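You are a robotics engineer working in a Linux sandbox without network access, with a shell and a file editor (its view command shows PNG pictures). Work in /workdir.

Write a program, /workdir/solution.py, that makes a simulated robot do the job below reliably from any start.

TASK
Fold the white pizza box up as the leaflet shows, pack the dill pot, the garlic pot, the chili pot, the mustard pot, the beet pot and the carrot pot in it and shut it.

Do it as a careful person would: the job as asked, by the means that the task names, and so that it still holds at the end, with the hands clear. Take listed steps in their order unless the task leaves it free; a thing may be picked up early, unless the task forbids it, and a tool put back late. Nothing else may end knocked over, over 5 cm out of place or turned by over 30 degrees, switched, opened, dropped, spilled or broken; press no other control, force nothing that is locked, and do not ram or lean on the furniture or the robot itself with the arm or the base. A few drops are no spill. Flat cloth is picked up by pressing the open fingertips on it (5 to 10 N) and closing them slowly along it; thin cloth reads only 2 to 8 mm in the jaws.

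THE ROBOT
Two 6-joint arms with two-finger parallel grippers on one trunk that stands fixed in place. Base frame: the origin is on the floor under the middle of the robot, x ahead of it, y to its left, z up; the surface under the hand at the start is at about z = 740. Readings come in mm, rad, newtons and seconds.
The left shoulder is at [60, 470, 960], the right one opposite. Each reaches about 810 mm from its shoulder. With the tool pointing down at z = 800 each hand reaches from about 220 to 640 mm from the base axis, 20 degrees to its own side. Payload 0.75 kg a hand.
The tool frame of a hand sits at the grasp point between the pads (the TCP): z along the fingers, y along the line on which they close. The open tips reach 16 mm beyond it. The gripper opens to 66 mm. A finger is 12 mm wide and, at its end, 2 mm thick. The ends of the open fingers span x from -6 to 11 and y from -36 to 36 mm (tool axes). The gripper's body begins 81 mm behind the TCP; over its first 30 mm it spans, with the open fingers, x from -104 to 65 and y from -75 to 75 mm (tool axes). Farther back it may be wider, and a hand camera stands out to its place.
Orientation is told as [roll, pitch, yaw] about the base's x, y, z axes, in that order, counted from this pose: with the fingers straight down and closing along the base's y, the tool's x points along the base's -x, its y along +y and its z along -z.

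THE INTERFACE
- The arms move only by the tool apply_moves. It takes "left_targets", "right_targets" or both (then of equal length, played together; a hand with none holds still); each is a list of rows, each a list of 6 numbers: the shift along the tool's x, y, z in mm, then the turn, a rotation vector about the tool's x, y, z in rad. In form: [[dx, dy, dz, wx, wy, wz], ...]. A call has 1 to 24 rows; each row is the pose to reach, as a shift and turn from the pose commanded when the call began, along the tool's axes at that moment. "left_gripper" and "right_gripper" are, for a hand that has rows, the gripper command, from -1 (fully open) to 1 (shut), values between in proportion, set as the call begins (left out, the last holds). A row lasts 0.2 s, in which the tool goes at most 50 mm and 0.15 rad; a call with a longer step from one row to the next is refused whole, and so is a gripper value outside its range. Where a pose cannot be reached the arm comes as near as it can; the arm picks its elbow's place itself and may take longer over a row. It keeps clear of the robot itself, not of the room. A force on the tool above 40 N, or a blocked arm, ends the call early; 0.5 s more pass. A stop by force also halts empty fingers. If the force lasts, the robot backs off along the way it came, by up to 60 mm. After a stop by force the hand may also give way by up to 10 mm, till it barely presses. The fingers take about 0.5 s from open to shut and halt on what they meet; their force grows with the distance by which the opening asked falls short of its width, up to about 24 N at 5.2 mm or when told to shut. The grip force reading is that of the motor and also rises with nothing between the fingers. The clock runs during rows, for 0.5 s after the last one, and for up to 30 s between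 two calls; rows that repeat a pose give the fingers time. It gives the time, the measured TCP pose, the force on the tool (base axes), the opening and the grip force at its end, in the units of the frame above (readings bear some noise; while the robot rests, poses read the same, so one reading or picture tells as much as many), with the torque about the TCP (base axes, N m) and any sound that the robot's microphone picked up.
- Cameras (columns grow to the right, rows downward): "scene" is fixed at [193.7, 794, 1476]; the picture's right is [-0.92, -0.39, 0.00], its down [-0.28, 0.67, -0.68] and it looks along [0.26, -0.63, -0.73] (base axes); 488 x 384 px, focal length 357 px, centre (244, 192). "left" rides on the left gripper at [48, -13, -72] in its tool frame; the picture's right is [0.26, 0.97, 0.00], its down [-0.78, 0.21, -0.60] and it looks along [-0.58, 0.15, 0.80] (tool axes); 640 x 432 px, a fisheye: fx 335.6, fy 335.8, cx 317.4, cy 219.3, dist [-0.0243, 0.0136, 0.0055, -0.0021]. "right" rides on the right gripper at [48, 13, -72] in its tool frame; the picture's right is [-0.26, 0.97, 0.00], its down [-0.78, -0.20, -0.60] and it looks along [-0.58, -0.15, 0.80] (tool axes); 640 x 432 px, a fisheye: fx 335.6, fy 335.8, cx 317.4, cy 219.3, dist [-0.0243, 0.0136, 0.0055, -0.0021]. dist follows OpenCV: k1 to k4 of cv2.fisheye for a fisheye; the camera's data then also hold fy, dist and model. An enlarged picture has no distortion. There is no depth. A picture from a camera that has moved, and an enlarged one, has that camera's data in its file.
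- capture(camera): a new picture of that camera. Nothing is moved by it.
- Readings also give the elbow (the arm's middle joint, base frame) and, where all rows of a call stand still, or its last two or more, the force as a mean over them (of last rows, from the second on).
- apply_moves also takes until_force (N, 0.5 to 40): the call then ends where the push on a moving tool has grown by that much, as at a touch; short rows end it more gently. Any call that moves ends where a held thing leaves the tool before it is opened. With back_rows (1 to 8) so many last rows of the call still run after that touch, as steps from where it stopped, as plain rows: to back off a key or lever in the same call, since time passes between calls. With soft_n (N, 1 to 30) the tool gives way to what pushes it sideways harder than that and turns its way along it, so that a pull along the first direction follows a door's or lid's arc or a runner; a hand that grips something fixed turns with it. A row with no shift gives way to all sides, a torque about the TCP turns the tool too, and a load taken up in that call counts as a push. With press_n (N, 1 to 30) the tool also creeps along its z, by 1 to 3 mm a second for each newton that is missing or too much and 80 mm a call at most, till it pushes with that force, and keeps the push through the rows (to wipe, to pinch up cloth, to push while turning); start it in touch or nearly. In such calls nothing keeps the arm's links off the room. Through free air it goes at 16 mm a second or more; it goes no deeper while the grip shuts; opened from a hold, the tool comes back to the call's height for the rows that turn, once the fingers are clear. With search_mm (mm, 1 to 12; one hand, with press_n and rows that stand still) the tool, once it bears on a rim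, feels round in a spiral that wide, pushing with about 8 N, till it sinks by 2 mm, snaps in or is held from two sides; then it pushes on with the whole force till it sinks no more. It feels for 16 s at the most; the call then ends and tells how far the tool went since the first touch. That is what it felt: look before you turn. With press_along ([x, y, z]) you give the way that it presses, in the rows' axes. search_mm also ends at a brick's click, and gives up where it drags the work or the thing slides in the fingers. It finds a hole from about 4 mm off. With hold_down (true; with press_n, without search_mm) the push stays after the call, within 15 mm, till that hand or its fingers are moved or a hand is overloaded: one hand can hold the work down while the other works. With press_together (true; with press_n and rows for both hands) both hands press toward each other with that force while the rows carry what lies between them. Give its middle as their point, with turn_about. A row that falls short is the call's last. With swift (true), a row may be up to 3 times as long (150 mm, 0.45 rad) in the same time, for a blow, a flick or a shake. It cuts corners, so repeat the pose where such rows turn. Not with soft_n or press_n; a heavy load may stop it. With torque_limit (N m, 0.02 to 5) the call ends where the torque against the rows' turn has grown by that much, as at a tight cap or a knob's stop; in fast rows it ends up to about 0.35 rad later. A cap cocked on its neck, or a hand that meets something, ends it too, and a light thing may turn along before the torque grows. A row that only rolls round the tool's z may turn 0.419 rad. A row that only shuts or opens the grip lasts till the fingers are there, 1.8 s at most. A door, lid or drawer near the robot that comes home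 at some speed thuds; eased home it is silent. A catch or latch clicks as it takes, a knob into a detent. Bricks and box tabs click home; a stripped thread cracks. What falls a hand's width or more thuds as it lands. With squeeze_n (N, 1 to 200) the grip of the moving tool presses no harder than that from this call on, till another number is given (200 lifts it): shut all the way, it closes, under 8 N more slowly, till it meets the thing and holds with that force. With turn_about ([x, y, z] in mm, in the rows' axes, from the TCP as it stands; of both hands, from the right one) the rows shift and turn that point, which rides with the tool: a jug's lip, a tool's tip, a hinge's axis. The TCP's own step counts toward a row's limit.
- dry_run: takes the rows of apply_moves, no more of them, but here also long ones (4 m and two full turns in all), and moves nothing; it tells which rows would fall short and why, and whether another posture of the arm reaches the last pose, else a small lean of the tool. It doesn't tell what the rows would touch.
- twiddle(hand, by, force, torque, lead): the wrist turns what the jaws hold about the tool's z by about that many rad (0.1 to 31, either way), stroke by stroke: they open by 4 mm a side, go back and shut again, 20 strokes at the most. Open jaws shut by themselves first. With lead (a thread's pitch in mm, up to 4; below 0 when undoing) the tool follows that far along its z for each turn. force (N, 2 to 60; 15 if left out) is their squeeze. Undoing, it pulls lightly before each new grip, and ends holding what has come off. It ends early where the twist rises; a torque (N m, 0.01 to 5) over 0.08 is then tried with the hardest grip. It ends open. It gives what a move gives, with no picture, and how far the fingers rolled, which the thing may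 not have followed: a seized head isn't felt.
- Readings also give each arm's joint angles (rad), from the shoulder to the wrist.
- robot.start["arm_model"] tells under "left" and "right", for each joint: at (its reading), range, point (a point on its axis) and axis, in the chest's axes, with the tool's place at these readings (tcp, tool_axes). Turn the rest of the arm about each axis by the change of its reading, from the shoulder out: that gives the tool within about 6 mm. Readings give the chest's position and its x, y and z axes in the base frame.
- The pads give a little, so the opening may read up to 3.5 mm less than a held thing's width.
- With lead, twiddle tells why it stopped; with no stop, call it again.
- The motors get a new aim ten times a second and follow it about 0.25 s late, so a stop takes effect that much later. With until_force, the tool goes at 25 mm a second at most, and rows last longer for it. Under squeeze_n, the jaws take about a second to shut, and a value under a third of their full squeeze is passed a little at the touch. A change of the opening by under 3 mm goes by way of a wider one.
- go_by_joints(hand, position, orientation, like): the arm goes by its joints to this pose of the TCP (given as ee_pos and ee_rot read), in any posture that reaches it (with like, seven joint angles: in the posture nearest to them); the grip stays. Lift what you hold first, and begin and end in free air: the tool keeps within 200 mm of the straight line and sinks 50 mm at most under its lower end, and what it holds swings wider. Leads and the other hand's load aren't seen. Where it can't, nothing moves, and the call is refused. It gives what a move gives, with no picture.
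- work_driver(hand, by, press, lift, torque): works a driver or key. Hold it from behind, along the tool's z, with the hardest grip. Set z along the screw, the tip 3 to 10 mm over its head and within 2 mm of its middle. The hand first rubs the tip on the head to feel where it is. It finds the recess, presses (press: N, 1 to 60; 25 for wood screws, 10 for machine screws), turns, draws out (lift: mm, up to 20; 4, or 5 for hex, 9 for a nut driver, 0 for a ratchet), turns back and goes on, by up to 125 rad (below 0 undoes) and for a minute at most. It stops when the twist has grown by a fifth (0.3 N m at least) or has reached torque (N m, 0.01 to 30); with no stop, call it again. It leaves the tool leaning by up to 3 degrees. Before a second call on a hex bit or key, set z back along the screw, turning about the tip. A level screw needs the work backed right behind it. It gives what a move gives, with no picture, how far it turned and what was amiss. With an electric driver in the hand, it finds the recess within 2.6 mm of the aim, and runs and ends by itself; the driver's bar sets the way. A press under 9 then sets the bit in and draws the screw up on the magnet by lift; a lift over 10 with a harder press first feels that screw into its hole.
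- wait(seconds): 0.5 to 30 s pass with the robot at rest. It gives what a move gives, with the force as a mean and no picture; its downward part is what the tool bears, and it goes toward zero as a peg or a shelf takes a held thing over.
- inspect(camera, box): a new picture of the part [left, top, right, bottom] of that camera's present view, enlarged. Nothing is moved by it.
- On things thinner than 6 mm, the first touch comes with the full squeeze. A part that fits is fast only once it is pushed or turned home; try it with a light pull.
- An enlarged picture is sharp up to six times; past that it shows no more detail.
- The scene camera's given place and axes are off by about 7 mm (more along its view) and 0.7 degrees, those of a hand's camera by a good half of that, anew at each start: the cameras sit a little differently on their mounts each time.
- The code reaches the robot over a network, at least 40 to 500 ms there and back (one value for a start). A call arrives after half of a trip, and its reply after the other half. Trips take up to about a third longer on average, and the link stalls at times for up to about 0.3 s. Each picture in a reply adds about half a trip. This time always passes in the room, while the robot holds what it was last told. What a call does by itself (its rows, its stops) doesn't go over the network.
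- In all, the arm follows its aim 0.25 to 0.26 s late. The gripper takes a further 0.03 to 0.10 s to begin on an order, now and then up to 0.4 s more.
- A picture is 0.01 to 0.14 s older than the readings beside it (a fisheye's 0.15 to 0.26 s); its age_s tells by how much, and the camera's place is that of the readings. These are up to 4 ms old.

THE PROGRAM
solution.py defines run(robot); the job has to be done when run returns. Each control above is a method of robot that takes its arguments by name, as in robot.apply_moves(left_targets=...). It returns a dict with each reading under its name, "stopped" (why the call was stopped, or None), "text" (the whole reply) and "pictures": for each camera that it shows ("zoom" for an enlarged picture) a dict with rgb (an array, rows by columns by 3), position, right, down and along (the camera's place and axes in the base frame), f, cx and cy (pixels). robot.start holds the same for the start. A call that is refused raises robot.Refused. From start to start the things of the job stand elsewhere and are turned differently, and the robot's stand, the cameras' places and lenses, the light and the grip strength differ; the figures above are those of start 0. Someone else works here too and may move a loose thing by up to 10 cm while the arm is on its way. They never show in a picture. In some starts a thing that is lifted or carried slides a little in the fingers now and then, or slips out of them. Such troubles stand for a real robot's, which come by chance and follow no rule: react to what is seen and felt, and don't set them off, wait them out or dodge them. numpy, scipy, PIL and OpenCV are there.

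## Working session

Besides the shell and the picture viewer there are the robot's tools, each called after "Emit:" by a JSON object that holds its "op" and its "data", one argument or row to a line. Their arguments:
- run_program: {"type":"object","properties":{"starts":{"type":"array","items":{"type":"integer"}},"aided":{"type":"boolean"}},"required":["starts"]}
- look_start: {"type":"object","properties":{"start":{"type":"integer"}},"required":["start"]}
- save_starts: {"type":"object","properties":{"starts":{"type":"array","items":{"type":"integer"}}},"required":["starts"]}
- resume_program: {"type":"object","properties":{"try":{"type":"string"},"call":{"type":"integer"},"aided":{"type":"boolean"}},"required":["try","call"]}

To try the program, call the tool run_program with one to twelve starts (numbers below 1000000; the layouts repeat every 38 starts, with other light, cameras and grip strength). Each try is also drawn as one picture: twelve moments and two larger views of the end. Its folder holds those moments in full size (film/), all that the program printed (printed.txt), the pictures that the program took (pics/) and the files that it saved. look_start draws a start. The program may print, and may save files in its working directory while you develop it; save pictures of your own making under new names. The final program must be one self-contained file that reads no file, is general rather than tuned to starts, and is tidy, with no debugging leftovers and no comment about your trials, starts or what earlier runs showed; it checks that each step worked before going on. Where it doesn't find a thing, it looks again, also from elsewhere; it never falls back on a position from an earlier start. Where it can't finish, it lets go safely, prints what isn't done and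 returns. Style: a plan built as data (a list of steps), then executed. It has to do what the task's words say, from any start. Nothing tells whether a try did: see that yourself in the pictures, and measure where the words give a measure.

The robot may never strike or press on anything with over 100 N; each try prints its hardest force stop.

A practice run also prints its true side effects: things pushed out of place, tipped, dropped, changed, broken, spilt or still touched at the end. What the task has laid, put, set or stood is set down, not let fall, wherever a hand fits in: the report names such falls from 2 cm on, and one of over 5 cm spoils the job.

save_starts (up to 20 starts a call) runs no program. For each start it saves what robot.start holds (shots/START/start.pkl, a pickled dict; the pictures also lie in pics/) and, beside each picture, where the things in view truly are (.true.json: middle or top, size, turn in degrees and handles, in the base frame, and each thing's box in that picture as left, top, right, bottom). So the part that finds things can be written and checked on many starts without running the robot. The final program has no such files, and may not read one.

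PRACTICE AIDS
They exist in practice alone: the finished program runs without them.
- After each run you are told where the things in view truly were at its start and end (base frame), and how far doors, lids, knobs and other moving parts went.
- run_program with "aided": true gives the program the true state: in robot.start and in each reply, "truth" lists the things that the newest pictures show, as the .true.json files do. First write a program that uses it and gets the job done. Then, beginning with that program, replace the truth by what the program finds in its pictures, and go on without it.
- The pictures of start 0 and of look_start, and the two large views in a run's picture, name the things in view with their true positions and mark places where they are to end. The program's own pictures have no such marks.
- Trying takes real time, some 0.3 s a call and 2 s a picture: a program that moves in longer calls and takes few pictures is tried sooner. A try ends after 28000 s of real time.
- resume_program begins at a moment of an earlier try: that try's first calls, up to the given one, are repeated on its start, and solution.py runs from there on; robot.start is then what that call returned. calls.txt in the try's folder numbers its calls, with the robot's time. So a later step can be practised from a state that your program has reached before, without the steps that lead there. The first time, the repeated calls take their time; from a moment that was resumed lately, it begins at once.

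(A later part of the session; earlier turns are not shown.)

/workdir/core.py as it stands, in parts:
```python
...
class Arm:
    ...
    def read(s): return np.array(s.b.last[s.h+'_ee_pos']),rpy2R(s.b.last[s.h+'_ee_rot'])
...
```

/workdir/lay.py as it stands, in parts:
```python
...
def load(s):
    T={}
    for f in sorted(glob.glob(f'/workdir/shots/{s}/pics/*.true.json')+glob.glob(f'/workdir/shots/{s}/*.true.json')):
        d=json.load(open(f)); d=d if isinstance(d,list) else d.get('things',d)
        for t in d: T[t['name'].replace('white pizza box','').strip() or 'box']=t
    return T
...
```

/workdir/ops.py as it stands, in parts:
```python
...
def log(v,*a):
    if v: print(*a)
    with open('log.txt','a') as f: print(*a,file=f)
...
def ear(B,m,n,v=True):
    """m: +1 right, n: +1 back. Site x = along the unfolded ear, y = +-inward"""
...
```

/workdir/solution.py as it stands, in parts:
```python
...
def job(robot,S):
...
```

View /workdir/v/a.png

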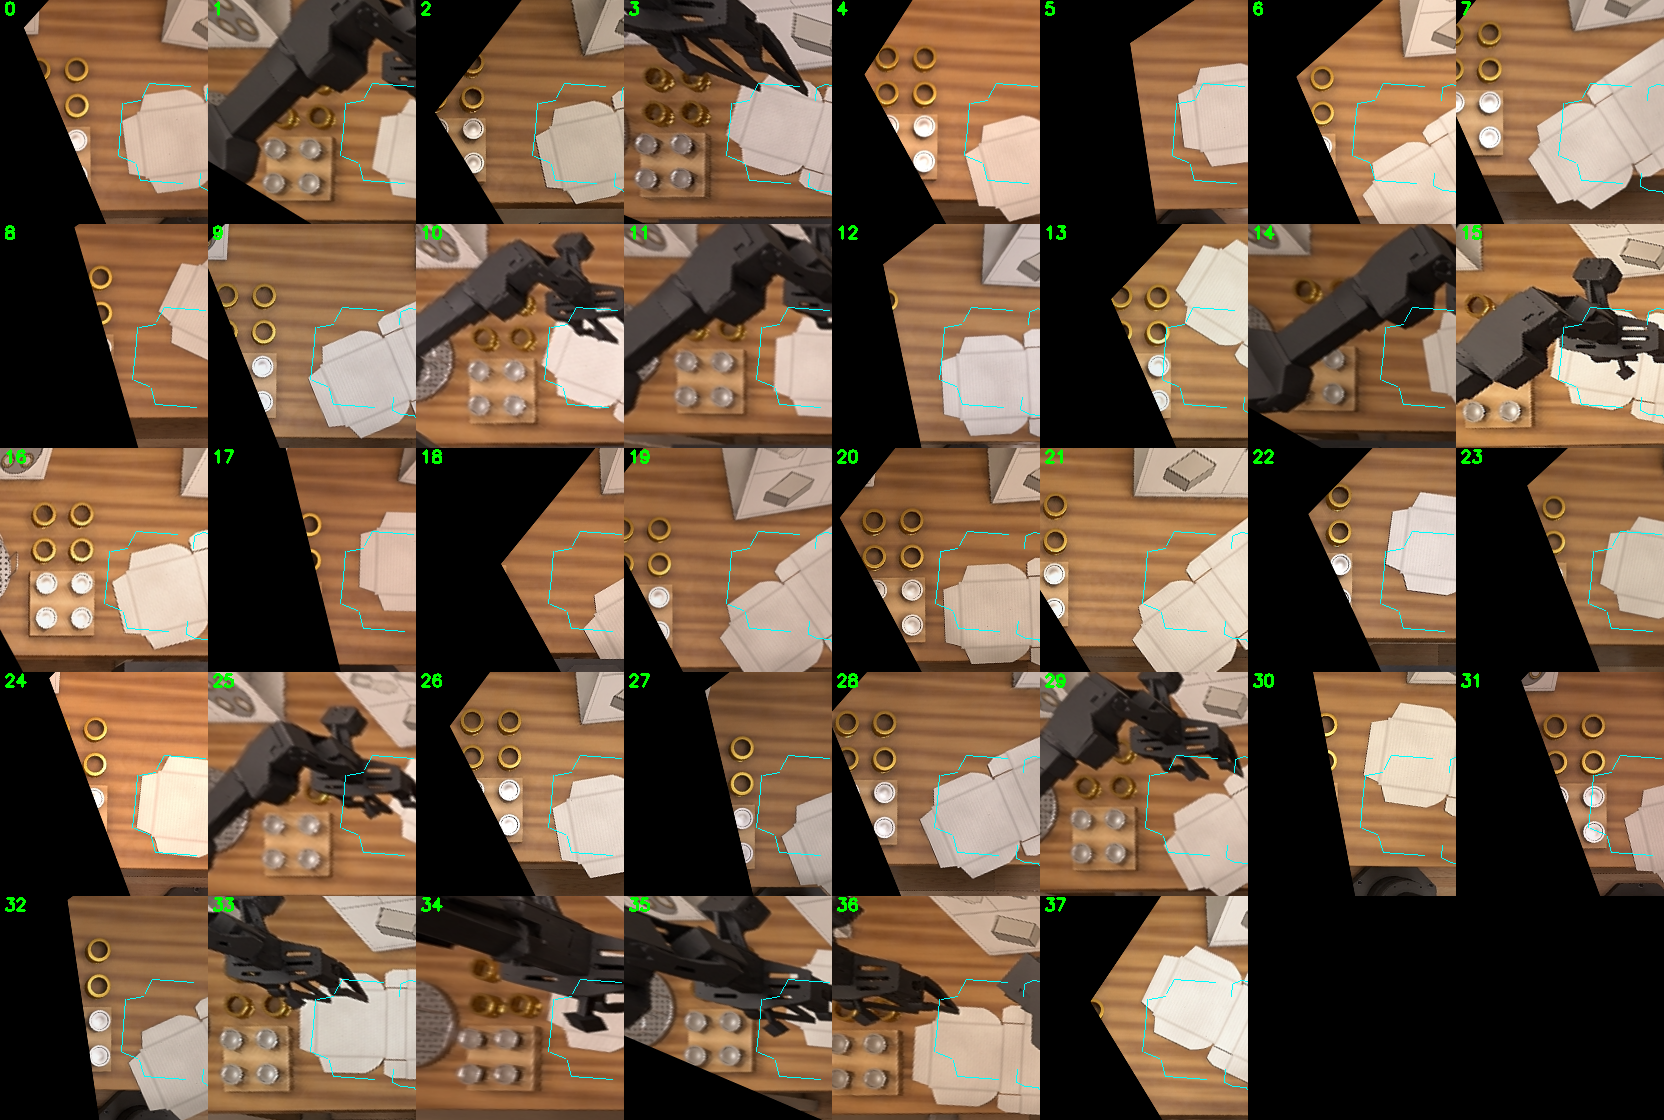

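```bash
cd /workdir && ls runs/051_start15/pics | head -8; ls runs/051_start15/pics | wc -l; sed -n 1,6p runs/051_start15/calls.txt | cut -c1-150; grep -h TXT runs/051_start33/out.txt | sed 's/TXT [0-9]*//' | cut -c1-120 | sort | uniq -c | sort -rn | head -12; df -h /workdir | tail -1; python - <<'E'
import pickle
d=pickle.load(open('/workdir/runs/051_start33/shot_rolled.pkl','rb'))
for k,t in d[5].items(): print(k,{a:b for a,b in t.items() if a not in('name','box','handles')})
print({k:v for k,v in d[0].items() if k!='rgb'})
E
```

```text
000_left.json
000_left.png
000_right.json
000_right.png
000_scene.json
000_scene.png
003_left.json
003_left.png
40
1 2.4 s apply_moves
2 3.5 s apply_moves
3 3.6 s capture
4 7.0 s apply_moves
5 8.0 s apply_moves
6 8.1 s capture
      4     stopped in row 2 (left hand): the force on the tool passed its limit at 40 N ; 
      4     stopped in row 1 (left hand): the force on the tool passed its limit at 40 N ; 
      3     left hand out of reach, : row 1 (row 1: the arm would meet the other arm; short by 9.0 mm and 0.017 rad)
      2     stopped in row 1 (left hand): the held thing left the tool; 
      2     left hand out of reach, : row 1 (row 1: the arm would meet the other arm; short by 9.0 mm and 0.0 rad)
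      2     left hand out of reach, : row 1 (row 1: the arm would meet the other arm; short by 8.0 mm and 0.017 rad)
      1     stopped in row 5 (left hand): the force on the tool passed its limit at 52 N ; 
      1     stopped in row 3 (left hand): the force on the tool passed its limit at 40 N ; 
      1     stopped in row 2 (left hand): the held thing left the tool; 
      1     stopped in row 2 (left hand): the force on the tool passed its limit at 46 N ; 
      1     stopped in row 1 (left hand): the force on the tool passed its limit at 42 N ; 
      1     right hand out of reach, : row 2 (row 2: the arm would meet the other arm; short by 12.0 mm and 0.017 rad)
/dev/vda        252G  2.2G   79G   3% /
box {'centre': [419.0, 252.0, 742.0], 'size': [173.0, 183.0, 3.0], 'yaw': -7.0, 'tilt': 0, 'foot_top_z': [740.0, 743.0]}
dill pot {'centre': [441.0, -144.0, 752.0], 'size': [42.0, 42.0, 25.0], 'yaw': 175.0, 'tilt': 0, 'foot_top_z': [740.0, 765.0]}
inside {'top': [419.0, 254.0, 743.0], 'size': [146.0, 146.0], 'yaw': -7.0}
garlic pot {'centre': [340.0, 16.0, 752.0], 'size': [42.0, 42.0, 25.0], 'yaw': 70.0, 'tilt': 0, 'foot_top_z': [740.0, 765.0]}
chili pot {'centre': [420.0, -68.0, 752.0], 'size': [42.0, 42.0, 25.0], 'yaw': 143.0, 'tilt': 0, 'foot_top_z': [740.0, 765.0]}
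mustard pot {'centre': [342.0, -75.0, 752.0], 'size': [42.0, 42.0, 25.0], 'yaw': 89.0, 'tilt': 0, 'foot_top_z': [740.0, 765.0]}
beet pot {'centre': [600.0, -180.0, 752.0], 'size': [42.0, 42.0, 25.0], 'yaw': 146.0, 'tilt': 0, 'foot_top_z': [740.0, 765.0]}
carrot pot {'centre': [559.0, 17.0, 752.0], 'size': [42.0, 42.0, 25.0], 'yaw': 8.0, 'tilt': 0, 'foot_top_z': [740.0, 765.0]}
wiper cage {'centre': [340.0, -290.0, 768.0], 'size': [96.0, 96.0, 56.0], 'yaw': -70.0, 'tilt': 0, 'foot_top_z': [740.0, 796.0]}
left front ear {'centre': [351.0, 171.0, 766.0], 'moves': 'turns', 'axis': [-0.01, 0.0, 1.0], 'pivot': [322.0, 175.0, 766.0], 'now': 89.6, 'shut_open': [90.0, 0.0]}
left side {'centre': [333.0, 263.0, 766.0], 'moves': 'turns', 'axis': [0.13, 0.99, 0.0], 'pivot': [333.0, 263.0, 742.0], 'now': 89.4, 'shut_open': [90.0, 0.0]}
front wall {'centre': [407.0, 161.0, 766.0], 'moves': 'turns', 'axis': [-0.99, 0.13, 0.0], 'pivot': [407.0, 161.0, 741.0], 'now': 89.4, 'shut_open': [90.0, 0.0]}
wall top {'centre': [408.0, 164.0, 790.0], 'moves': 'turns', 'axis': [-0.99, 0.13, 0.0], 'pivot': [407.0, 161.0, 789.0], 'now': 90.4, 'shut_open': [90.0, 0.0]}
inner wall {'centre': [408.0, 168.0, 766.0], 'moves': 'turns', 'axis': [-0.99, 0.13, 0.0], 'pivot': [408.0, 167.0, 790.0], 'now': 88.8, 'shut_open': [90.0, 0.0]}
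left back ear {'centre': [371.0, 350.0, 766.0], 'moves': 'turns', 'axis': [0.01, 0.0, -1.0], 'pivot': [344.0, 350.0, 767.0], 'now': 83.7, 'shut_open': [90.0, 0.0]}
back wall {'centre': [444.0, 383.0, 741.0], 'moves': 'turns', 'axis': [0.98, -0.19, 0.0], 'pivot': [440.0, 359.0, 741.0], 'now': 0.0, 'shut_open': [90.0, 0.0]}
right side {'centre': [505.0, 241.0, 766.0], 'moves': 'turns', 'axis': [-0.13, -0.99, 0.0], 'pivot': [505.0, 241.0, 742.0], 'now': 89.4, 'shut_open': [90.0, 0.0]}
right back ear {'centre': [490.0, 336.0, 766.0], 'moves': 'turns', 'axis': [0.01, 0.0, 1.0], 'pivot': [516.0, 329.0, 767.0], 'now': 82.6, 'shut_open': [90.0, 0.0]}
lid {'centre': [449.0, 473.0, 742.0], 'moves': 'turns', 'axis': [0.99, -0.17, 0.0], 'pivot': [435.0, 387.0, 742.0], 'now': -0.0, 'shut_open': [90.0, 0.0]}
right lid wing {'centre': [557.0, 467.0, 742.0], 'moves': 'turns', 'axis': [-0.17, -0.99, 0.0], 'pivot': [538.0, 467.0, 742.0], 'now': 0.2, 'shut_open': [90.0, 0.0]}
left lid wing {'centre': [351.0, 493.0, 742.0], 'moves': 'turns', 'axis': [0.17, 0.99, 0.0], 'pivot': [369.0, 487.0, 742.0], 'now': 0.2, 'shut_open': [90.0, 0.0]}
right front ear {'centre': [465.0, 157.0, 766.0], 'moves': 'turns', 'axis': [-0.01, 0.0, -1.0], 'pivot': [494.0, 154.0, 766.0], 'now': 89.6, 'shut_open': [90.0, 0.0]}
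lid flap {'centre': [441.0, 594.0, 741.0], 'moves': 'turns', 'axis': [1.0, -0.03, 0.0], 'pivot': [440.0, 575.0, 741.0], 'now': 0.0, 'shut_open': [90.0, 0.0]}
flat lid {'centre': [308.0, 672.0, 764.0], 'size': [51.0, 51.0, 3.0], 'yaw': -90.0, 'tilt': 0, 'foot_top_z': [762.0, 765.0]}
spouted bowl {'centre': [499.0, -360.0, 773.0], 'size': [170.0, 137.0, 66.0], 'yaw': -90.0, 'tilt': 0, 'foot_top_z': [740.0, 806.0]}
cone sieve {'centre': [330.0, -415.0, 769.0], 'size': [83.0, 83.0, 58.0], 'yaw': -90.0, 'tilt': 0, 'foot_top_z': [740.0, 798.0]}
pizza box leaflet {'centre': [732.0, 232.0, 873.0], 'size': [420.0, 193.0, 265.0], 'yaw': -83.0, 'tilt': 0, 'foot_top_z': [740.0, 1005.0]}
{'position': array([314.8, 180.7, 941.4]), 'right': array([-0.0783,  0.9947,  0.0672]), 'down': array([0.9032, 0.0423, 0.4272]), 'along': array([ 0.422 ,  0.0942, -0.9016]), 'f': 335.6, 'cx': 317.4, 'cy': 219.3, 'fy': 335.8, 'dist': array([-0.0243,  0.0136,  0.0055, -0.0021]), 'model': 'fisheye', 'age_s': 0.215}
```

```bash
mkdir -p /workdir/src && cd /workdir/src && cat > 1_base.py <<'E'
"""Fold a pizza box from its flat blank, pack the six pots in it and shut the lid.

Lengths are in mm. Angles are in degrees, except for joints and rotation vectors. The box frame lies in the middle of
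the base, with X toward the right side wall, Y toward the lid and Z up from the table.
"""
from collections import namedtuple
from itertools import product

import cv2
import numpy as np
from scipy import ndimage
from scipy.optimize import least_squares
from scipy.spatial.transform import Rotation


class Trouble(Exception):
    """Something did not go as planned; the step is tried again."""


# ---------------------------------------------------------------------------------------------------------- geometry

def vec(*v):
    return np.array(v, float)


def sin(deg):
    return np.sin(np.radians(deg))


def cos(deg):
    return np.cos(np.radians(deg))


def norm(v):
    return np.linalg.norm(v, axis=-1)


def rot(v):
    return cv2.Rodrigues(np.asarray(v, float))[0]


def log_rot(R):
    return Rotation.from_matrix(R).as_rotvec()


def rot_x(deg):
    return rot([np.radians(deg), 0, 0])


def rot_y(deg):
    return rot([0, np.radians(deg), 0])


def rot_z(deg):
    return rot([0, 0, np.radians(deg)])


def level(deg):
    """Unit vector in the x-y plane."""
    return vec(cos(deg), sin(deg), 0)


def rising(deg):
    """Unit vector in the x-z plane."""
    return vec(cos(deg), 0, sin(deg))


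def bearing(v):
    return np.degrees(np.arctan2(v[1], v[0]))


UP = vec(0, 0, 1)
TABLE = 740.0

# --------------------------------------------------------------------------------------------------------- the robot

SHOULDER = {'left': vec(60, 470, 960), 'right': vec(60, -470, 960)}
UPPER_ARM, FOREARM, HAND, ELBOW_OFFSET = 305.94, 300.0, 199.7, 0.1974
JOINT_LOW = vec(-3.05, -1.815, 0.035, -3.05, -1.83, -3.05)
JOINT_HIGH = vec(3.05, 1.2217, 3.106, 3.05, 2.199, 3.05)
STIFFNESS = vec(65, 250, 200, 90, 120, 10)  # N m / rad
POINTING_DOWN = np.diag([-1.0, 1, -1])
TIP = vec(4.3, 0, 16.3)  # between the fingertips, in the tool frame
CAMERA_AT = vec(48.4, -12.9, -72.2)
CAMERA_AXES = np.array([[.2565, .9665, 0], [-.7758, .2059, -.5965], [-.5765, .153, .8026]]).T
MOUNT = {'left': (CAMERA_AT, CAMERA_AXES),
         'right': (CAMERA_AT * [1, -1, 1], np.diag([1, -1, 1]) @ CAMERA_AXES @ np.diag([-1, 1, 1]))}
HULL = np.array([(x, s * y, z) for s in (1, -1) for x, y, z in
                 ((-130, 30, -120), (65, 25, -72), (20, 75, -81), (-20, 75, -81), (0, 35, -200))], float)
BALLS = np.array([(3, 0, 5, 9), (5, 0, -20, 19), (5, 0, -50, 30), (0, 52, -96, 26), (0, -52, -96, 26),
                  (0, 0, -100, 35), (52, 0, -78, 24), (-60, 0, -108, 34), (-105, 0, -118, 32), (0, 0, -150, 42),
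                  (0, 0, -200, 45)], float)


def tool(heading, tilt=0, spin=0):
    """Tool axes with the fingers down, then tilted toward `heading`, where the camera also looks."""
    return rot_z(heading) @ rot_y(-tilt) @ POINTING_DOWN @ rot_z(spin)


def forward(side, q):
    """Tool position and axes, and a point on each joint's axis and that axis."""
    s = -1 if side == 'left' else 1
    a = rot([0, 0, s * q[0]])
    b = a @ rot([0, q[1], 0])
    c = b @ rot([0, q[2], 0])
    d = c @ rot([0, 0, s * q[3]])
    e = d @ rot([0, q[4], 0])
    f = e @ rot([0, 0, s * q[5]])
    shoulder = SHOULDER[side]
    elbow = shoulder + b @ rising(90 - np.degrees(ELBOW_OFFSET)) * UPPER_ARM
    wrist = elbow + c[:, 2] * FOREARM
    return (wrist + f[:, 2] * HAND, f, [shoulder, shoulder, elbow, wrist, wrist, wrist],
            [s * a[:, 2], a[:, 1], b[:, 1], s * c[:, 2], d[:, 1], s * e[:, 2]])


def inverse(side, p, R):
    """Joint angles for a tool pose, or None out of reach."""
    s = -1 if side == 'left' else 1
    w = p - R[:, 2] * HAND - SHOULDER[side]
    d = norm(w)
    if not 60 < d < UPPER_ARM + FOREARM - 1:
        return None
    turn, lean = np.arctan2(w[1], w[0]), np.arctan2(np.hypot(w[0], w[1]), w[2])
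    upper = lean - np.arccos((UPPER_ARM ** 2 + d * d - FOREARM ** 2) / (2 * UPPER_ARM * d)) - ELBOW_OFFSET
    fore = lean + np.arccos((FOREARM ** 2 + d * d - UPPER_ARM ** 2) / (2 * FOREARM * d))
    m = (rot([0, 0, turn]) @ rot([0, fore, 0])).T @ R
    return vec(s * turn, upper, fore - upper, s * np.arctan2(m[1, 2], m[0, 2]), np.arccos(np.clip(m[2, 2], -1, 1)),
               s * np.arctan2(m[2, 1], -m[2, 0]))


def room(side, p, R):
    """How freely an arm takes a pose: 1 or more is free, below 0 is impossible."""
    reach = (UPPER_ARM + FOREARM - 4 - norm(p - R[:, 2] * HAND - SHOULDER[side])) / 30
    q = inverse(side, p, R) if reach > 0 else None
    if q is None:
        return min(reach, 0) - .1
    hull = p + HULL @ R.T
    trunk = np.maximum(hull[:, 0] - 180, hull[:, 2] - 900).min()
    return min(reach, trunk / 15, min((q - JOINT_LOW).min(), (JOINT_HIGH - q).min(), q[4] - .15) / .15)


def balls(side, p, R):
    """The hand and forearm as spheres (x, y, z, radius)."""
    elbow, wrist = forward(side, inverse(side, p, R))[2][2:4]
    return np.r_[np.c_[p + BALLS[:, :3] @ R.T, BALLS[:, 3]], np.c_[np.linspace(wrist, elbow, 6), np.full(6, 42)]]


def gap(a, b):
    return (norm(a[:, None, :3] - b[None, :, :3]) - a[:, None, 3] - b[None, :, 3]).min()

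E
cat > 2_see.py <<'E'

# ---------------------------------------------------------------------------------------------------------- pictures

class Picture:
    """A picture with its camera's lens and pose."""

    def __init__(self, data):
        self.rgb = data['rgb']
        self.p = np.array(data['position'], float)
        u, _, v = np.linalg.svd(np.c_[data['right'], data['down'], data['along']])
        self.R = u @ v
        self.f = vec(data['f'], data.get('fy', data['f']))
        self.c = vec(data['cx'], data['cy']) - .5
        self.dist = data['dist'] if data.get('model') == 'fisheye' else None
        self.joints = None
        image = self.rgb.astype('f4')
        self.blue = cv2.GaussianBlur(image[..., 2], (0, 0), .7)
        soft = cv2.GaussianBlur(image, (0, 0), 1)
        pale = (soft[..., 2] > .6 * soft[..., 0]) & (soft.max(2) > 90)
        self.white = np.percentile(soft[..., 2][pale], 80) if pale.sum() > 200 else 180.0
        dark = cv2.morphologyEx((soft.max(2) < .42 * self.white).astype('u1'), cv2.MORPH_OPEN, np.ones((7, 7)))
        self.dark = cv2.dilate(dark, np.ones((7, 7))).astype('f4')

    def project(self, points, p=None, R=None):
        x = (points - (self.p if p is None else p)) @ (self.R if R is None else R)
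        if self.dist is None:
            return self.c + self.f * x[..., :2] / np.maximum(x[..., 2:], 1)
        r = np.hypot(x[..., 0], x[..., 1]) + 1e-9
        t = np.arctan2(r, x[..., 2])
        return self.c + self.f * x[..., :2] * (t * np.polyval([*self.dist[::-1], 1], t * t) / r)[..., None]


def sample(image, uv, fill=0):
    flat = np.asarray(uv, 'f4').reshape(len(uv), -1, 2)
    out = cv2.remap(image.astype('f4', copy=False), flat[..., 0], flat[..., 1], cv2.INTER_LINEAR, borderValue=fill)
    return out.reshape(uv.shape[:-1] + image.shape[2:])


def find_edges(pic, uv, outward, reach):
    """Where white card ends along each pixel's `outward` direction: offset, whether found, whether in view."""
    steps = np.arange(-reach - 2, reach + 2.1, .5)
    rays = uv[:, None] + outward[:, None] * steps[:, None]
    blue, hidden = sample(pic.blue, rays), sample(pic.dark, rays, 1) > .3
    drop = (blue[:, :-4] - blue[:, 4:]) / pic.white
    drop[hidden[:, 2:-2] | hidden[:, :-4] | hidden[:, 4:]] = 0
    before, mid, after = drop[:, :-2], drop[:, 1:-1], drop[:, 2:]
    peak = (mid >= before) & (mid > after) & (mid > .13) & (before > 0) & (after > 0)
    score = np.where(peak, np.minimum(mid, .3) / (1 + (steps[3:-3] / reach) ** 2), 0)
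    at = np.arange(len(uv)), score.argmax(1)
    offset = steps[3:-3][at[1]] + .25 * (before[at] - after[at]) / np.minimum(before[at] - 2 * mid[at] + after[at], -1e-6)
    return offset, score.max(1) > 0, ~hidden[:, len(steps) // 2]


# The straight cut edges of the flat blank's right half.
FLAT_EDGES = [((0, -191.55), (30, -191.55)), ((34, -194.5), (61.5, -194.5)), ((65.5, -191.5), (80.7, -191.5)),
              ((80.7, -191.5), (83.6, -147)), ((89, -147.3), (122.5, -147.3)), ((122.5, -147), (132.5, -127)),
              ((132.45, -127), (132.45, -88.2)), ((134.35, -88.2), (134.35, 88.2)), ((132.45, 88.2), (132.45, 122)),
              ((133.45, 122.5), (123.2, 142.8)), ((122.5, 144.4), (92, 144.45)), ((121.8, 188), (121.8, 290)),
              ((122.3, 291.1), (83.8, 306.2)), ((78.2, 310.4), (66.6, 349.3)), ((65.5, 353.3), (0, 353.3))]


def flat_outline():
    """Points on the flat blank's outline and their outward normals."""
    points, normals = [], []
    for a, b in FLAT_EDGES:
        a, b = vec(*a, 3), vec(*b, 3)
        t = (b - a) / norm(b - a)
        for point, m in product(np.linspace(a + 2.5 * t, b - 2.5 * t, max(2, int(norm(b - a) / 4))), (1, -1)):
            points.append(point * [m, 1, 1])
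            normals.append(np.cross(t, UP) * [m, 1, 1])
    return np.array(points), np.array(normals)


def fit_flat(pic, box):
    """Match the flat blank's outline with the camera left free: model points, their pixels and normals, or None."""
    points, normals = flat_outline()
    p, R = p0, R0 = box.local(pic.p), box.axes().T @ pic.R
    prior = np.diag([1 / 12 ** 2] * 3 + [1 / .1 ** 2] * 3)
    for reach in (30, 20, 12, 6, 3, 3):
        uv = pic.project(points, p, R)
        outward = (pic.project(points + np.cross(normals, UP), p, R) - uv)[:, ::-1] * [1, -1]
        outward *= (np.sign(((pic.project(points + normals, p, R) - uv) * outward).sum(1)) / norm(outward))[:, None]
        offset, found, seen = find_edges(pic, uv, outward, reach)
        model, pixels, outward = points[found], (uv + outward * offset[:, None])[found], outward[found]
        if found.sum() < 30:
            return None

        def errors(x):
            return ((pic.project(model, p + x[:3], rot(x[3:]) @ R) - pixels) * outward).sum(1)

        for _ in range(4):
            r = errors(np.zeros(6))
            J = np.array([(errors(e) - r) / e.max() for e in np.diag([.1] * 3 + [.001] * 3)]).T
            weight = .25 / (max(.5, reach / 6) ** 2 + r ** 2)
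            moved = np.r_[p - p0, log_rot(R @ R0.T)]
            x = -np.linalg.solve(J.T @ (J * weight[:, None]) + prior, J.T @ (weight * r) + prior @ moved)
            p, R = p + x[:3], rot(x[3:]) @ R
    return (model, pixels, outward) if (abs(r) < 1).sum() > .55 * seen.sum() else None


# The outlines of the open fingertips in the left camera, about their usual pixels.
FINGERTIPS = [(vec(213, 141), np.array([[-48.1, -7.1], [1.7, -15.6], [-1.7, 15.6], [-20.7, 52.9]]), 1),
              (vec(419.5, 191), np.array([[44.7, 11.1], [6.3, -13.0], [-6.3, 13.0], [1.0, 52.4]]), -1)]


def find_fingertips(pic, side):
    bright = cv2.GaussianBlur(pic.rgb.astype('f4').max(2), (0, 0), .7)
    contrast = np.log(bright + 20)

    def mirrored(uv):
        return uv if side == 'left' else uv * [-1, 1] + [2 * pic.c[0], 0]

    tips = []
    for usual, shape, turn in FINGERTIPS:
        points = np.concatenate([a + np.outer(np.linspace(.12, .88, 12), b - a) for a, b in zip(shape, shape[1:])])
        along = np.diff(shape, axis=0)
        outward = np.repeat(turn * along[:, ::-1] * [1, -1] / norm(along)[:, None], 12, axis=0)
        grid = usual + np.mgrid[-28:29, -28:29].reshape(2, -1, 1).transpose(1, 2, 0)
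        outside, inside = (sample(contrast, mirrored(grid + points + k * outward)) for k in (2, -2))
        tip = grid[np.minimum(outside - inside, .7).mean(1).argmax(), 0]
        steps = np.arange(-5, 5.1, .5)
        for spread in (2, .8, .8):
            profile = sample(bright, mirrored((tip + points)[:, None] + outward[:, None] * steps[:, None]))
            rise = np.maximum(profile[:, 2:] - profile[:, :-2], 0) ** 2
            offset = rise @ steps[1:-1] / (rise.sum(1) + 1e-6)
            weight = np.minimum(rise.max(1) / 300, 1) / (1 + (offset / spread) ** 2)
            tip = tip + np.linalg.solve(outward.T @ (outward * weight[:, None]) + 1e-3 * np.eye(2),
                                        outward.T @ (weight * offset))
        tips.append(mirrored(tip))
    return np.array(tips)

E
cat > 3_box.py <<'E'

# ----------------------------------------------------------------------------------------------------------- the box
HINGES = ['left side','right side','left front ear','right front ear','left back ear','right back ear','front wall','wall top','inner wall','back wall','lid','left lid wing','right lid wing','lid flap']
class Box:
    def __init__(self, centre, yaw):
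        self.centre, self.yaw = centre, yaw
        self.angle = dict.fromkeys(HINGES, 0.0)
    def axes(self):
        return rot_z(self.yaw)
    def at(self, x, y, z=0):
        return self.centre + self.axes() @ vec(x, y, z)
    def local(self, p):
        return (p - self.centre) @ self.axes()
    def total(self, *names):
        return sum(self.angle[n] for n in names)
def find_blank(pics): return None
def track(box,pics,moved): return True
def find_pots(pic,box): return {}
def free_run(pic,box): return 0
def is_bare(pics,spots): return np.ones(len(spots),bool)
E
cat > 4_arms.py <<'E'

# ---------------------------------------------------------------------------------------------------------- the arms

class Arm:
    """One arm. It corrects for the joints' offsets, friction and softness."""

    def __init__(self, bot, side):
        self.bot, self.side = bot, side
        self.offsets, self.mount = np.zeros(6), MOUNT[side]
        self.lag_up = np.radians([.12, .6, .55, .1, .35, .15])
        self.lag_down = np.radians([.12, 1.15, .5, .25, .45, .15])
        self.aim = self.travel = None
        self.rebase()

    def rebase(self):
        self.command, self.direction = self.reading(), np.zeros(6)

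    def value(self, name):
        return np.array(self.bot.last[f'{self.side}_{name}'])

    def reading(self):
        return self.value('ee_pos'), Rotation.from_euler('xyz', self.value('ee_rot')).as_matrix() @ POINTING_DOWN

    def opening(self):
        return float(self.value('opening'))

    def grip_force(self):
        return float(self.value('gripper_force'))

    def pressing(self):
        return self.value('contact_force')[2]

    def joints(self):
        told, solved = np.delete(self.value('joint angles'), 2), inverse(self.side, *self.reading())
        return told if solved is None or abs(solved - told).max() > .02 else (told + solved) / 2

    def pose(self):
        return forward(self.side, self.joints() + self.offsets)[:2]

    def tip(self, finger=0):
        p, R = self.pose()
        return p + R @ (TIP + [0, finger * self.opening() / 2, 0])

    def solve(self, p, R):
        q = inverse(self.side, p, R)
        if q is None or (q - self.offsets > JOINT_HIGH - .005).any() or (q - self.offsets < JOINT_LOW).any():
            raise Trouble(f'the {self.side} hand cannot reach there')
        return q - self.offsets

    def joint_path(self, start, way, step, turn, by_joints):
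        path = []
        for (p0, R0), (p1, R1) in zip([start] + way, way):
            if by_joints:
                q0, q1 = self.solve(p0, R0), self.solve(p1, R1)
                n = max(abs(q1 - q0) @ [600, 600, 450, 0, 200, 0] / step, abs(q1 - q0).max() / turn)
                path += list(np.linspace(q0, q1, int(n) + 2)[1:])
            else:
                w = log_rot(R0.T @ R1)
                n = max(1, int(np.ceil(max(norm(p1 - p0) / step, norm(w) / turn))))
                path += [self.solve(p0 + (p1 - p0) * i / n, R0 @ rot(w * i / n)) for i in range(1, n + 1)]
        return path

    def go(self, *way, width=None, step=35, turn=.13, by_joints=False, mode='fresh', push=None, finger=0, **options):
        """Move through poses. `push` is a force for a fingertip to exert.

        Mode 'fresh' starts from the measured pose and 'free' also learns the friction. 'track' goes on from the last
        aim, and 'hold' does so without changing the allowance for friction.
        """
        fresh = mode in ('fresh', 'free')
        start = self.pose() if fresh else self.aim
        q = self.joints() if fresh else self.solve(*start)
        path = self.joint_path(start, list(way), step, turn, by_joints)
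        self.aim, self.travel = way[-1], path[-1] - (path[-3] if len(path) > 2 else self.joints())
        poses = []
        for goal in path:
            moving = (abs(goal - q) > (.0007 if fresh else .002)) & (mode != 'hold')
            self.direction, q = np.where(moving, np.sign(goal - q), self.direction), np.where(moving, goal, q)
            command = goal + self.lag_up * (self.direction > 0) - self.lag_down * (self.direction < 0)
            if push is not None:
                p, R, points, axes = forward(self.side, goal)
                tip = p + R @ (TIP + [0, finger * self.opening() / 2, 0])
                command += (np.cross(tip - np.array(points), push) * axes).sum(1) / 1000 / STIFFNESS
            command = np.clip(command, JOINT_LOW + .002, JOINT_HIGH - .002)
            command[2] = max(command[2], .21)
            poses.append(forward(self.side, command)[:2])
        stop = self.send(poses, width, **options)
        if mode == 'free' and not stop:
            self.learn()
        return stop

    def send(self, poses, width=None, **options):
        """Play commanded poses, with the jaws told to `width`. Returns why the robot stopped early, if it did."""
        rows = []
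        for (p0, R0), (p1, R1) in zip([self.command] + poses, poses):
            w = log_rot(R0.T @ R1)
            n = int(max(norm(p1 - p0) / 48, norm(w) / .145)) + 1
            rows += [(p0 + (p1 - p0) * i / n, R0 @ rot(w * i / n)) for i in range(1, n + 1)]
        if width is not None:
            options[f'{self.side}_gripper'] = float(np.clip(1 - width / 33, -1, 1))
        for first in range(0, len(rows), 24):
            part, (p0, R0) = rows[first:first + 24], self.command
            options[f'{self.side}_targets'] = [[*(R0.T @ (p - p0)), *log_rot(R0.T @ R)] for p, R in part]
            reply = self.bot.last = self.bot.robot.apply_moves(**options)
            self.command = part[-1]
            if reply['stopped'] or 'out of reach' in reply['text']:
                self.rebase()
                if 'would meet' in reply['text']:
                    raise Trouble('the robot is in its own way')
                return reply['stopped'] or 'out of reach'
        return None

    def learn(self):
        """Update how far each joint trails its command."""
        command = inverse(self.side, *self.command)
        if command is not None:
            lag = command - self.joints()
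            self.lag_up += .4 * (self.travel > .01) * (np.clip(lag, -.01, .035) - self.lag_up)
            self.lag_down += .4 * (self.travel < -.01) * (np.clip(-lag, -.01, .035) - self.lag_down)

    def to(self, *way, within=.7, tries=4, **options):
        """Move through free air and correct until the tool is at the last pose."""
        if self.go(*way, mode='free', **options):
            raise Trouble(f'the {self.side} hand met something')
        p, R = way[-1]
        goal = self.solve(p, R)
        for _ in range(tries):
            now, axes = self.pose()
            command = inverse(self.side, *self.command)
            if command is None or (norm(now - p) < within and norm(log_rot(axes @ R.T)) < .008):
                return
            error = goal - self.joints()
            off = abs(error) > [.0008, .0008, .001, .003, .002, .004]
            reversing = off & (np.sign(error) != self.direction)
            lag = .85 * np.where(error > 0, self.lag_up, -self.lag_down)
            command = np.where(reversing, goal + lag, command + off * error)
            self.direction = np.where(off, np.sign(error), self.direction)
            pose = forward(self.side, np.clip(command, JOINT_LOW, JOINT_HIGH))[:2]
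            if norm(pose[0] - self.command[0]) > 45:
                return
            self.send([pose])

    def jaws(self, width, rows=3, **options):
        return self.send([self.command] * rows, width, **options)

    def rise(self, height):
        """Lift the fingertips straight up to at least this height above the table."""
        p, R = self.pose()
        lift = TABLE + height - min(self.tip(1)[2], self.tip(-1)[2])
        if lift > 8:
            inward = level(bearing(SHOULDER[self.side] - p)) * (15 if room(self.side, p + lift * UP, R) < .1 else 0)
            self.go((p + lift * UP + inward, R))

    def swing(self, p, R, **options):
        """Go to a pose in free air by the joints."""
        if self.go((p, R), by_joints=True, mode='free', **options):
            raise Trouble(f'the {self.side} hand met something')

    def park(self):
        s = 1 if self.side == 'left' else -1
        p = vec(330, s * 320, TABLE + 280)
        if norm(self.pose()[0] - p) > 30:
            self.rise(75)
            self.go((self.pose()[0] * [1, 1, 0] + p * UP, self.pose()[1])) if False else None
            self.swing(p, tool(-s * 20), width=66, squeeze_n=200)

    def camera(self, joints, offsets=None, mount=None):
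        p, R = forward(self.side, joints + (self.offsets if offsets is None else offsets))[:2]
        at, axes = mount or self.mount
        return p + R @ at, R @ axes

    def picture(self):
        """A picture from the resting hand, with the corrected camera pose."""
        self.jaws(None, 1)
        pic = Picture(self.bot.robot.capture(camera=self.side)['pictures'][self.side])
        at, axes = MOUNT[self.side]
        R = pic.R @ axes.T
        pic.joints = inverse(self.side, pic.p - R @ at, R)
        pic.p, pic.R = self.camera(pic.joints)
        return pic

    def calibrate(self, views, box, move_box):
        """Fit the joint offsets, the camera mount and maybe the blank's pose to views of the flat blank."""
        views = [(pic, *fit) for pic in views for fit in [fit_flat(pic, box)] if fit]
        if len(views) < 3:
            raise Trouble(f'the {self.side} camera does not see the blank well enough')
        seen_tips = np.median([find_fingertips(view[0], self.side) for view in views], 0)
        tips = TIP + np.outer([-1, 1] if self.side == 'left' else [1, -1], [0, 32.9, 0])
        spread = vec(1.5, 1, 1, 1.5, 2, 3, 3, 3, 3, .4, .4, .4, *([20, 20, 1.5, 3] if move_box else [.3, .3, .3, .1]))
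        at, axes = MOUNT[self.side]

        def unpack(x):
            mount = at + x[6:9], rot(np.radians(x[9:12])) @ axes
            return np.radians(x[:6]), mount, box.centre + x[12:15], box.yaw + x[15]

        def errors(x):
            offsets, mount, centre, yaw = unpack(x)
            out = [x / spread, (views[0][0].project(tips, *mount) - seen_tips).ravel() / .7]
            for pic, model, pixels, outward in views:
                uv = pic.project(centre + model @ rot_z(yaw).T, *self.camera(pic.joints, offsets, mount))
                r = ((uv - pixels) * outward).sum(1)
                out.append(r / (1 + (r / .7) ** 2) ** .25 / 1.2)
            return np.concatenate(out)

        self.offsets, self.mount, centre, yaw = unpack(least_squares(errors, np.zeros(16)).x)
        if move_box:
            box.centre, box.yaw = centre, yaw


class Bot:
    """The robot and what it knows of the job."""

    def __init__(self, robot):
        self.robot, self.last = robot, robot.start
        self.left, self.right = Arm(self, 'left'), Arm(self, 'right')
        self.box = None
        self.pots = {}
        self.free_to = None  # the y up to which the table is bare beyond the lid
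        self.table_views = []
        self.finished = set()

    def wait(self, seconds):
        self.last = self.robot.wait(seconds=seconds)

    def view(self, arm, target, heading=None, height=215):
        """Hold a hand's camera above a point and take a picture."""
        if heading is None:
            heading = bearing(-arm.pose()[1][:, 0])
        home = level(bearing(SHOULDER[arm.side] - target))
        options = []
        for turn, back in product((0, 30, -30, 60, -60, 90, -90, 135, -135, 180), range(0, 330, 15)):
            R = tool(heading + turn)
            p = target + height * UP + 70 * R[:, 0] - R @ arm.mount[0] + back * home
            options.append((abs(turn) + back, p, R))
        for _, p, R in sorted(options, key=lambda option: option[0]):
            if room(arm.side, p, R) > .6 and p[0] > 230:
                arm.rise(75)
                arm.swing(p, R, width=66, squeeze_n=200)
                return arm.picture()
        raise Trouble('there is no view of that place')

    def look(self, at=(0, 0), moved=(), heading=None, height=215):
        """Update the box's pose and the hinges that `moved`; look from other sides until that is certain."""
        pics = []
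        for turn in (0, 90, -90, 180):
            if heading is None:
                heading = bearing(-self.left.pose()[1][:, 0])
            pics.append(self.view(self.left, self.box.at(*at), heading + turn, height + 30 * len(pics)))
            if track(self.box, pics, moved):
                return pics[-1]
        raise Trouble('the box cannot be made out')

E
sed -i '/if False else None/d' 4_arms.py
```

```text
(no output)
```

```bash
cd /workdir/src && python - <<'E'
s=open('4_arms.py').read()
s=s.replace("""        self.aim = self.travel = None
        self.rebase()

    def rebase(self):
        self.command, self.direction = self.reading(), np.zeros(6)
""","""        self.aim = self.travel = None
        self.command, self.direction, self.adrift = self.reading(), np.zeros(6), False

    def rebase(self):
        \"\"\"After a stop the robot counts from where the tool stands.\"\"\"
        self.command, self.direction, self.adrift = self.reading(), np.zeros(6), True
""")
s=s.replace("""                self.rebase()
                if 'would meet'""","""                for arm in (self.bot.left, self.bot.right) if reply['stopped'] else (self,):
                    arm.rebase()
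                if 'would meet'""")
s=s.replace("""        \"\"\"Go to a pose in free air by the joints.\"\"\"
""","""        \"\"\"Go to a pose in free air by the joints.\"\"\"
        if self.adrift:
            here, axes = self.command = self.reading()
            self.bot.last = self.bot.robot.go_by_joints(
                hand=self.side, position=here.tolist(), like=self.value('joint angles').tolist(),
                orientation=Rotation.from_matrix(axes @ POINTING_DOWN).as_euler('xyz').tolist())
            self.adrift = False
""")
open('4_arms.py','w').write(s)
E
cat > 5_fold.py <<'E'

# ----------------------------------------------------------------------------------------------------------- folding

class Site:
    """A hinge at which the left hand works. Its x axis points across the hinge, toward the flap.

    The inner finger is planted on the card and holds it down while the outer finger works the flap. A pose is given
    by the inner fingertip, the lean that lifts the outer finger, the jaws' width and a swivel about the vertical.
    """

    STROKE = (((-13, 0, 3), -3, 66), ((-13, 0, 3), 44, 45), ((-40, 0, 3), 30, 20), ((-13, 0, 90), 0, 66))

    def __init__(self, bot, hinge, facing, moved=(), keys=STROKE):
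        self.bot, self.arm, self.box = bot, bot.left, bot.box
        self.hinge, self.facing, self.moved, self.keys = hinge, facing, moved, keys
        self.down = self.outward = self.swivel = 0
        self.spot = None
        self.home = self.box.centre.copy()
        self.choose_posture()

    def choose_posture(self):
        """Choose which finger is the inner one and how the tool tilts along the hinge."""
        self.origin, self.axes = self.box.at(*self.hinge), rot_z(self.box.yaw + self.facing)
        options = []
        for self.flip, self.tilt in product((1, -1), (0, 10, -10, 18, -18, 25, -25)):
            free = min(room('left', *self.pose(*key)) for key in self.keys)
            roll = abs(inverse('left', *self.pose(*self.keys[0]))[5]) if free > 0 else 0
            options.append((min(free, 1) - abs(self.tilt) / 40 - roll / 30, free, self.flip, self.tilt))
        _, self.free, self.flip, self.tilt = max(options)

    def look(self, height=215):
        self.bot.look(self.hinge, self.moved, bearing(-self.pose(*self.keys[0])[1][:, 0]), height)
        self.choose_posture()

    def pose(self, tip, lean, width, swivel=None):
        m = self.axes @ rot_z(self.swivel if swivel is None else swivel) @ rot_y(-lean) @ rot_x(self.tilt)
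        across, along = self.flip * m[:, 0], -m[:, 2]
        R = np.c_[np.cross(across, along), across, along]
        corner = 2 * max(0, sin(lean)) + 5.5 * abs(sin(self.tilt))
        return self.origin + self.axes @ vec(*tip) + corner * UP + m[:, 0] * width / 2 - R @ TIP, R

    def tip(self):
        return (self.arm.tip(-self.flip) - self.origin) @ self.axes

    def here(self, z=3):
        return vec(*self.tip()[:2], z)

    def lean(self):
        return np.degrees(np.arcsin(self.flip * self.arm.pose()[1][2, 1]))

    def holding(self):
        return self.arm.grip_force() > 5

    def press(self, tip, lean, width=None, rows=1, mode='track', again=True, pull=0, jaws=None, **options):
        """Move while the inner finger presses down."""
        pose = self.pose(tip, lean, self.arm.opening() if width is None else width)
        for _ in range(3):
            push = pull - self.down * UP - self.outward * self.axes[:, 0]
            stop = self.arm.go(*[pose] * rows, width=jaws, mode=mode, push=push, finger=-self.flip, **options)
            if not stop or not again:
                return stop
            mode = 'fresh'
            self.down *= .75 if 'force' in stop else 1
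        return stop

    def regulate(self, force, gain=.4):
        """Bring the push toward the force wanted."""
        if not self.bot.last['stopped']:
            self.down += gain * (force - self.arm.pressing())
        self.down = np.clip(self.down, force - 9, force + 6)

    def slide_jaws(self, lean, width, force, step=7):
        """Move the outer finger while the inner one stays planted."""
        start = self.arm.opening()
        for w in np.linspace(start, width, max(1, int(np.ceil(abs(width - start) / step))) + 1)[1:]:
            self.regulate(force, .3)
            self.press(self.spot, lean, w, jaws=w)

    def hover(self, tip, lean, width, z=80):
        self.arm.rise(min(z, 80))
        self.arm.swing(*self.pose((tip[0], tip[1], z), lean, width), width=width, squeeze_n=200)

    def plant(self, tip, lean, width, force=9):
        self.spot, self.down, self.outward = vec(*tip), 0, 0
        self.arm.to(self.pose(self.spot + 5 * UP, lean, width), step=15, width=width, squeeze_n=200)
        self.arm.go(self.pose(tip, lean, width), step=2)
        self.down = .45 * force
        self.press(tip, lean, width, mode='hold')
        if self.tip()[2] > 11:
            raise Trouble('the finger did not come down on the card')

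    def leave(self, *way):
        """Lift off through poses given from the planted spot."""
        self.down = 0
        self.arm.go(*[self.pose(self.spot + shift, lean, width) for shift, lean, width in way])

    def stroke(self, angle, inset, width):
        """Squeeze the flap's edge and lean, which breaks its crease.

        Returns True if the edge slid up the outer finger instead; the inner finger then stays planted.
        """
        arm = self.arm
        self.plant((-inset, 0, 3), -2.5, width)
        self.regulate(10)
        self.press((.5 - inset, 0, 3), -2.5, width - 6, 3, 'hold', jaws=width - 12, squeeze_n=7)
        width, tip = arm.opening(), self.here()
        self.down, self.outward = 18, 4
        arm.go(self.pose(tip, -4.4, width), self.pose(tip, -2.4, width), mode='track', finger=-self.flip,
               push=-self.down * UP - self.outward * self.axes[:, 0])
        self.outward = 7
        self.regulate(22)
        self.press(tip, -2.4, width, 3, 'hold', jaws=width - 20, squeeze_n=16)
        if angle > 14 and arm.opening() < width - 14:
            self.spot, self.down, self.outward = self.here(), min(self.down, 18), 0
            return True
        for lean in (4, 14, 24, 34, 44):
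            self.regulate(22)
            if not self.press(self.here(), lean, again=False, turn=.06) and not self.holding():
                break
        if self.holding():
            self.bot.wait(8)
        self.release()
        return False

    def release(self):
        """Open, draw the box back to where it lay and lift off."""
        back = self.spot + (self.home - self.box.centre) @ self.axes
        self.spot, self.down, self.outward, lean = self.here(), min(self.down, 8), 0, self.lean()
        self.press(self.spot, lean, mode='hold')
        self.slide_jaws(lean, 66, 9, 30)
        way = (back - self.here()) * [1, 1, 0]
        if norm(way) > 5:
            self.regulate(9)
            self.press(self.here() + way * min(1, 28 / norm(way)), lean, 66, mode='fresh', step=12,
                       pull=3 * self.axes @ way / norm(way))
        self.spot = self.here()
        self.leave(((0, 0, 12), lean, 66), ((8, 0, 55), 0, 66))

    def lift_flap(self, length):
        """Get the outer finger behind the flap, with the inner one planted at the hinge."""
        for _ in range(8):
            angle = self.box.total(*self.moved)
            width = min(66, length * cos(max(0, angle - 6)) + 18)
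            self.hover((-13, 0), -3, width, 70)
            if angle > 38:
                self.plant((-10, 0, 3), -1, width, 25)
                self.down = 18
                self.slide_jaws(0, width - 14, 18)
                return
            if self.stroke(angle, 13, width):
                return
            self.look()
        raise Trouble('the flap does not come up')

    def clamp(self):
        """Pinch the flap upright and lean it inward."""
        self.press(self.spot, -2, squeeze_n=200)
        if self.arm.opening() > 30:
            self.slide_jaws(-2, 26, 17, 10)
        self.press(self.spot, 8)
        self.slide_jaws(8, 3, 17, 10)
        self.press(self.spot, 8, 2, 2, 'hold', jaws=0)
        for lean in (25, 42):
            self.regulate(16)
            self.press(self.spot, lean, 2, turn=.08)
        self.bot.wait(5)
        self.down = 12
        self.press(self.spot, 4, 2)
        self.slide_jaws(4, 50, 9, 25)
        self.leave(((0, 0, 5), 4, 50))

    def overbend(self, length, angle):
        """Bend the standing flap well past upright, so that it springs back only to about upright."""
        def width_for(inset):
            return (inset * sin(angle) + 1.5 + 1.5 * cos(angle)) / sin(angle - 28)

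        inset = min(40, 59 - length * cos(self.box.total(*self.moved)))
        self.hover((-inset, 0), 1, 66, 70)
        self.plant((-inset, 0, 3), 1, 66, 25)
        self.down = 20
        self.slide_jaws(3, inset + 12, 20, 12)
        self.press(self.spot, 28, turn=.08)
        self.slide_jaws(28, width_for(inset) + 6, 20)
        inset = -self.tip()[0]
        self.slide_jaws(28, width_for(inset) + 1, 20)
        self.bot.wait(15)
        self.down = 8
        self.press(self.spot, 28)
        self.slide_jaws(28, inset + 8, 9, 8)
        self.press(self.spot, 8)
        self.slide_jaws(8, 66, 8, 20)
        self.leave(((0, 0, 77), 8, 66))


Flap = namedtuple('Flap', 'hinge facing length hinges bend stands')
FLAPS = {'left side': Flap((-86.5, 0), 180, 47.9, ('left side',), 152, 82),
         'right side': Flap((86.5, 0), 0, 47.9, ('right side',), 152, 82),
         'inner wall': Flap((0, -144), -90, 47.5, ('wall top', 'inner wall'), 150, 76),
         'left lid wing': Flap((-82.3, 240), 180, 39.5, ('left lid wing',), 135, 62),
         'right lid wing': Flap((82.3, 240), 0, 39.5, ('right lid wing',), 135, 62),
         'lid flap': Flap((0, 311), 90, 42.3, ('lid flap',), 156, 91)}
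SIDES = {'left side': -1, 'right side': 1}
FRONT = ('front wall', 'wall top', 'inner wall')


def flap_site(bot, name):
    flap = FLAPS[name]
    return Site(bot, flap.hinge, flap.facing, flap.hinges)


def stand_flap(bot, name):
    """Fold a flat flap up so that it stays up."""
    flap, site = FLAPS[name], flap_site(bot, name)
    site.look()
    if bot.box.total(*flap.hinges) < 56:
        site.lift_flap(flap.length)
        site.clamp()
        site.look()
    for more in (0, 5, 10):
        angle = bot.box.total(*flap.hinges)
        if not 50 < angle < flap.stands:
            break
        site.overbend(flap.length, flap.bend + more)
        site.look()
    return bot.box.total(*flap.hinges) > flap.stands - 4


def work_pose(bot, reach):
    """Where both hands work well on a box that extends this far toward the lid's end."""
    y = min(np.clip(bot.box.centre[1], 165, 225), bot.free_to - reach)
    return vec(np.interp(y, (100, 160), (388, 405)), y, bot.box.centre[2]), np.interp(y, (100, 160), (-12, -5))


def drag_blank(bot, goal):
    """Press on the flat base and draw it along."""
    site = Site(bot, (0, 20), -90, keys=(((0, 0, 3), 3, 20),))
    site.hover((0, 0), 3, 20)
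    site.plant((0, 0, 3), 3, 20)
    site.regulate(8)
    way = goal - bot.box.centre
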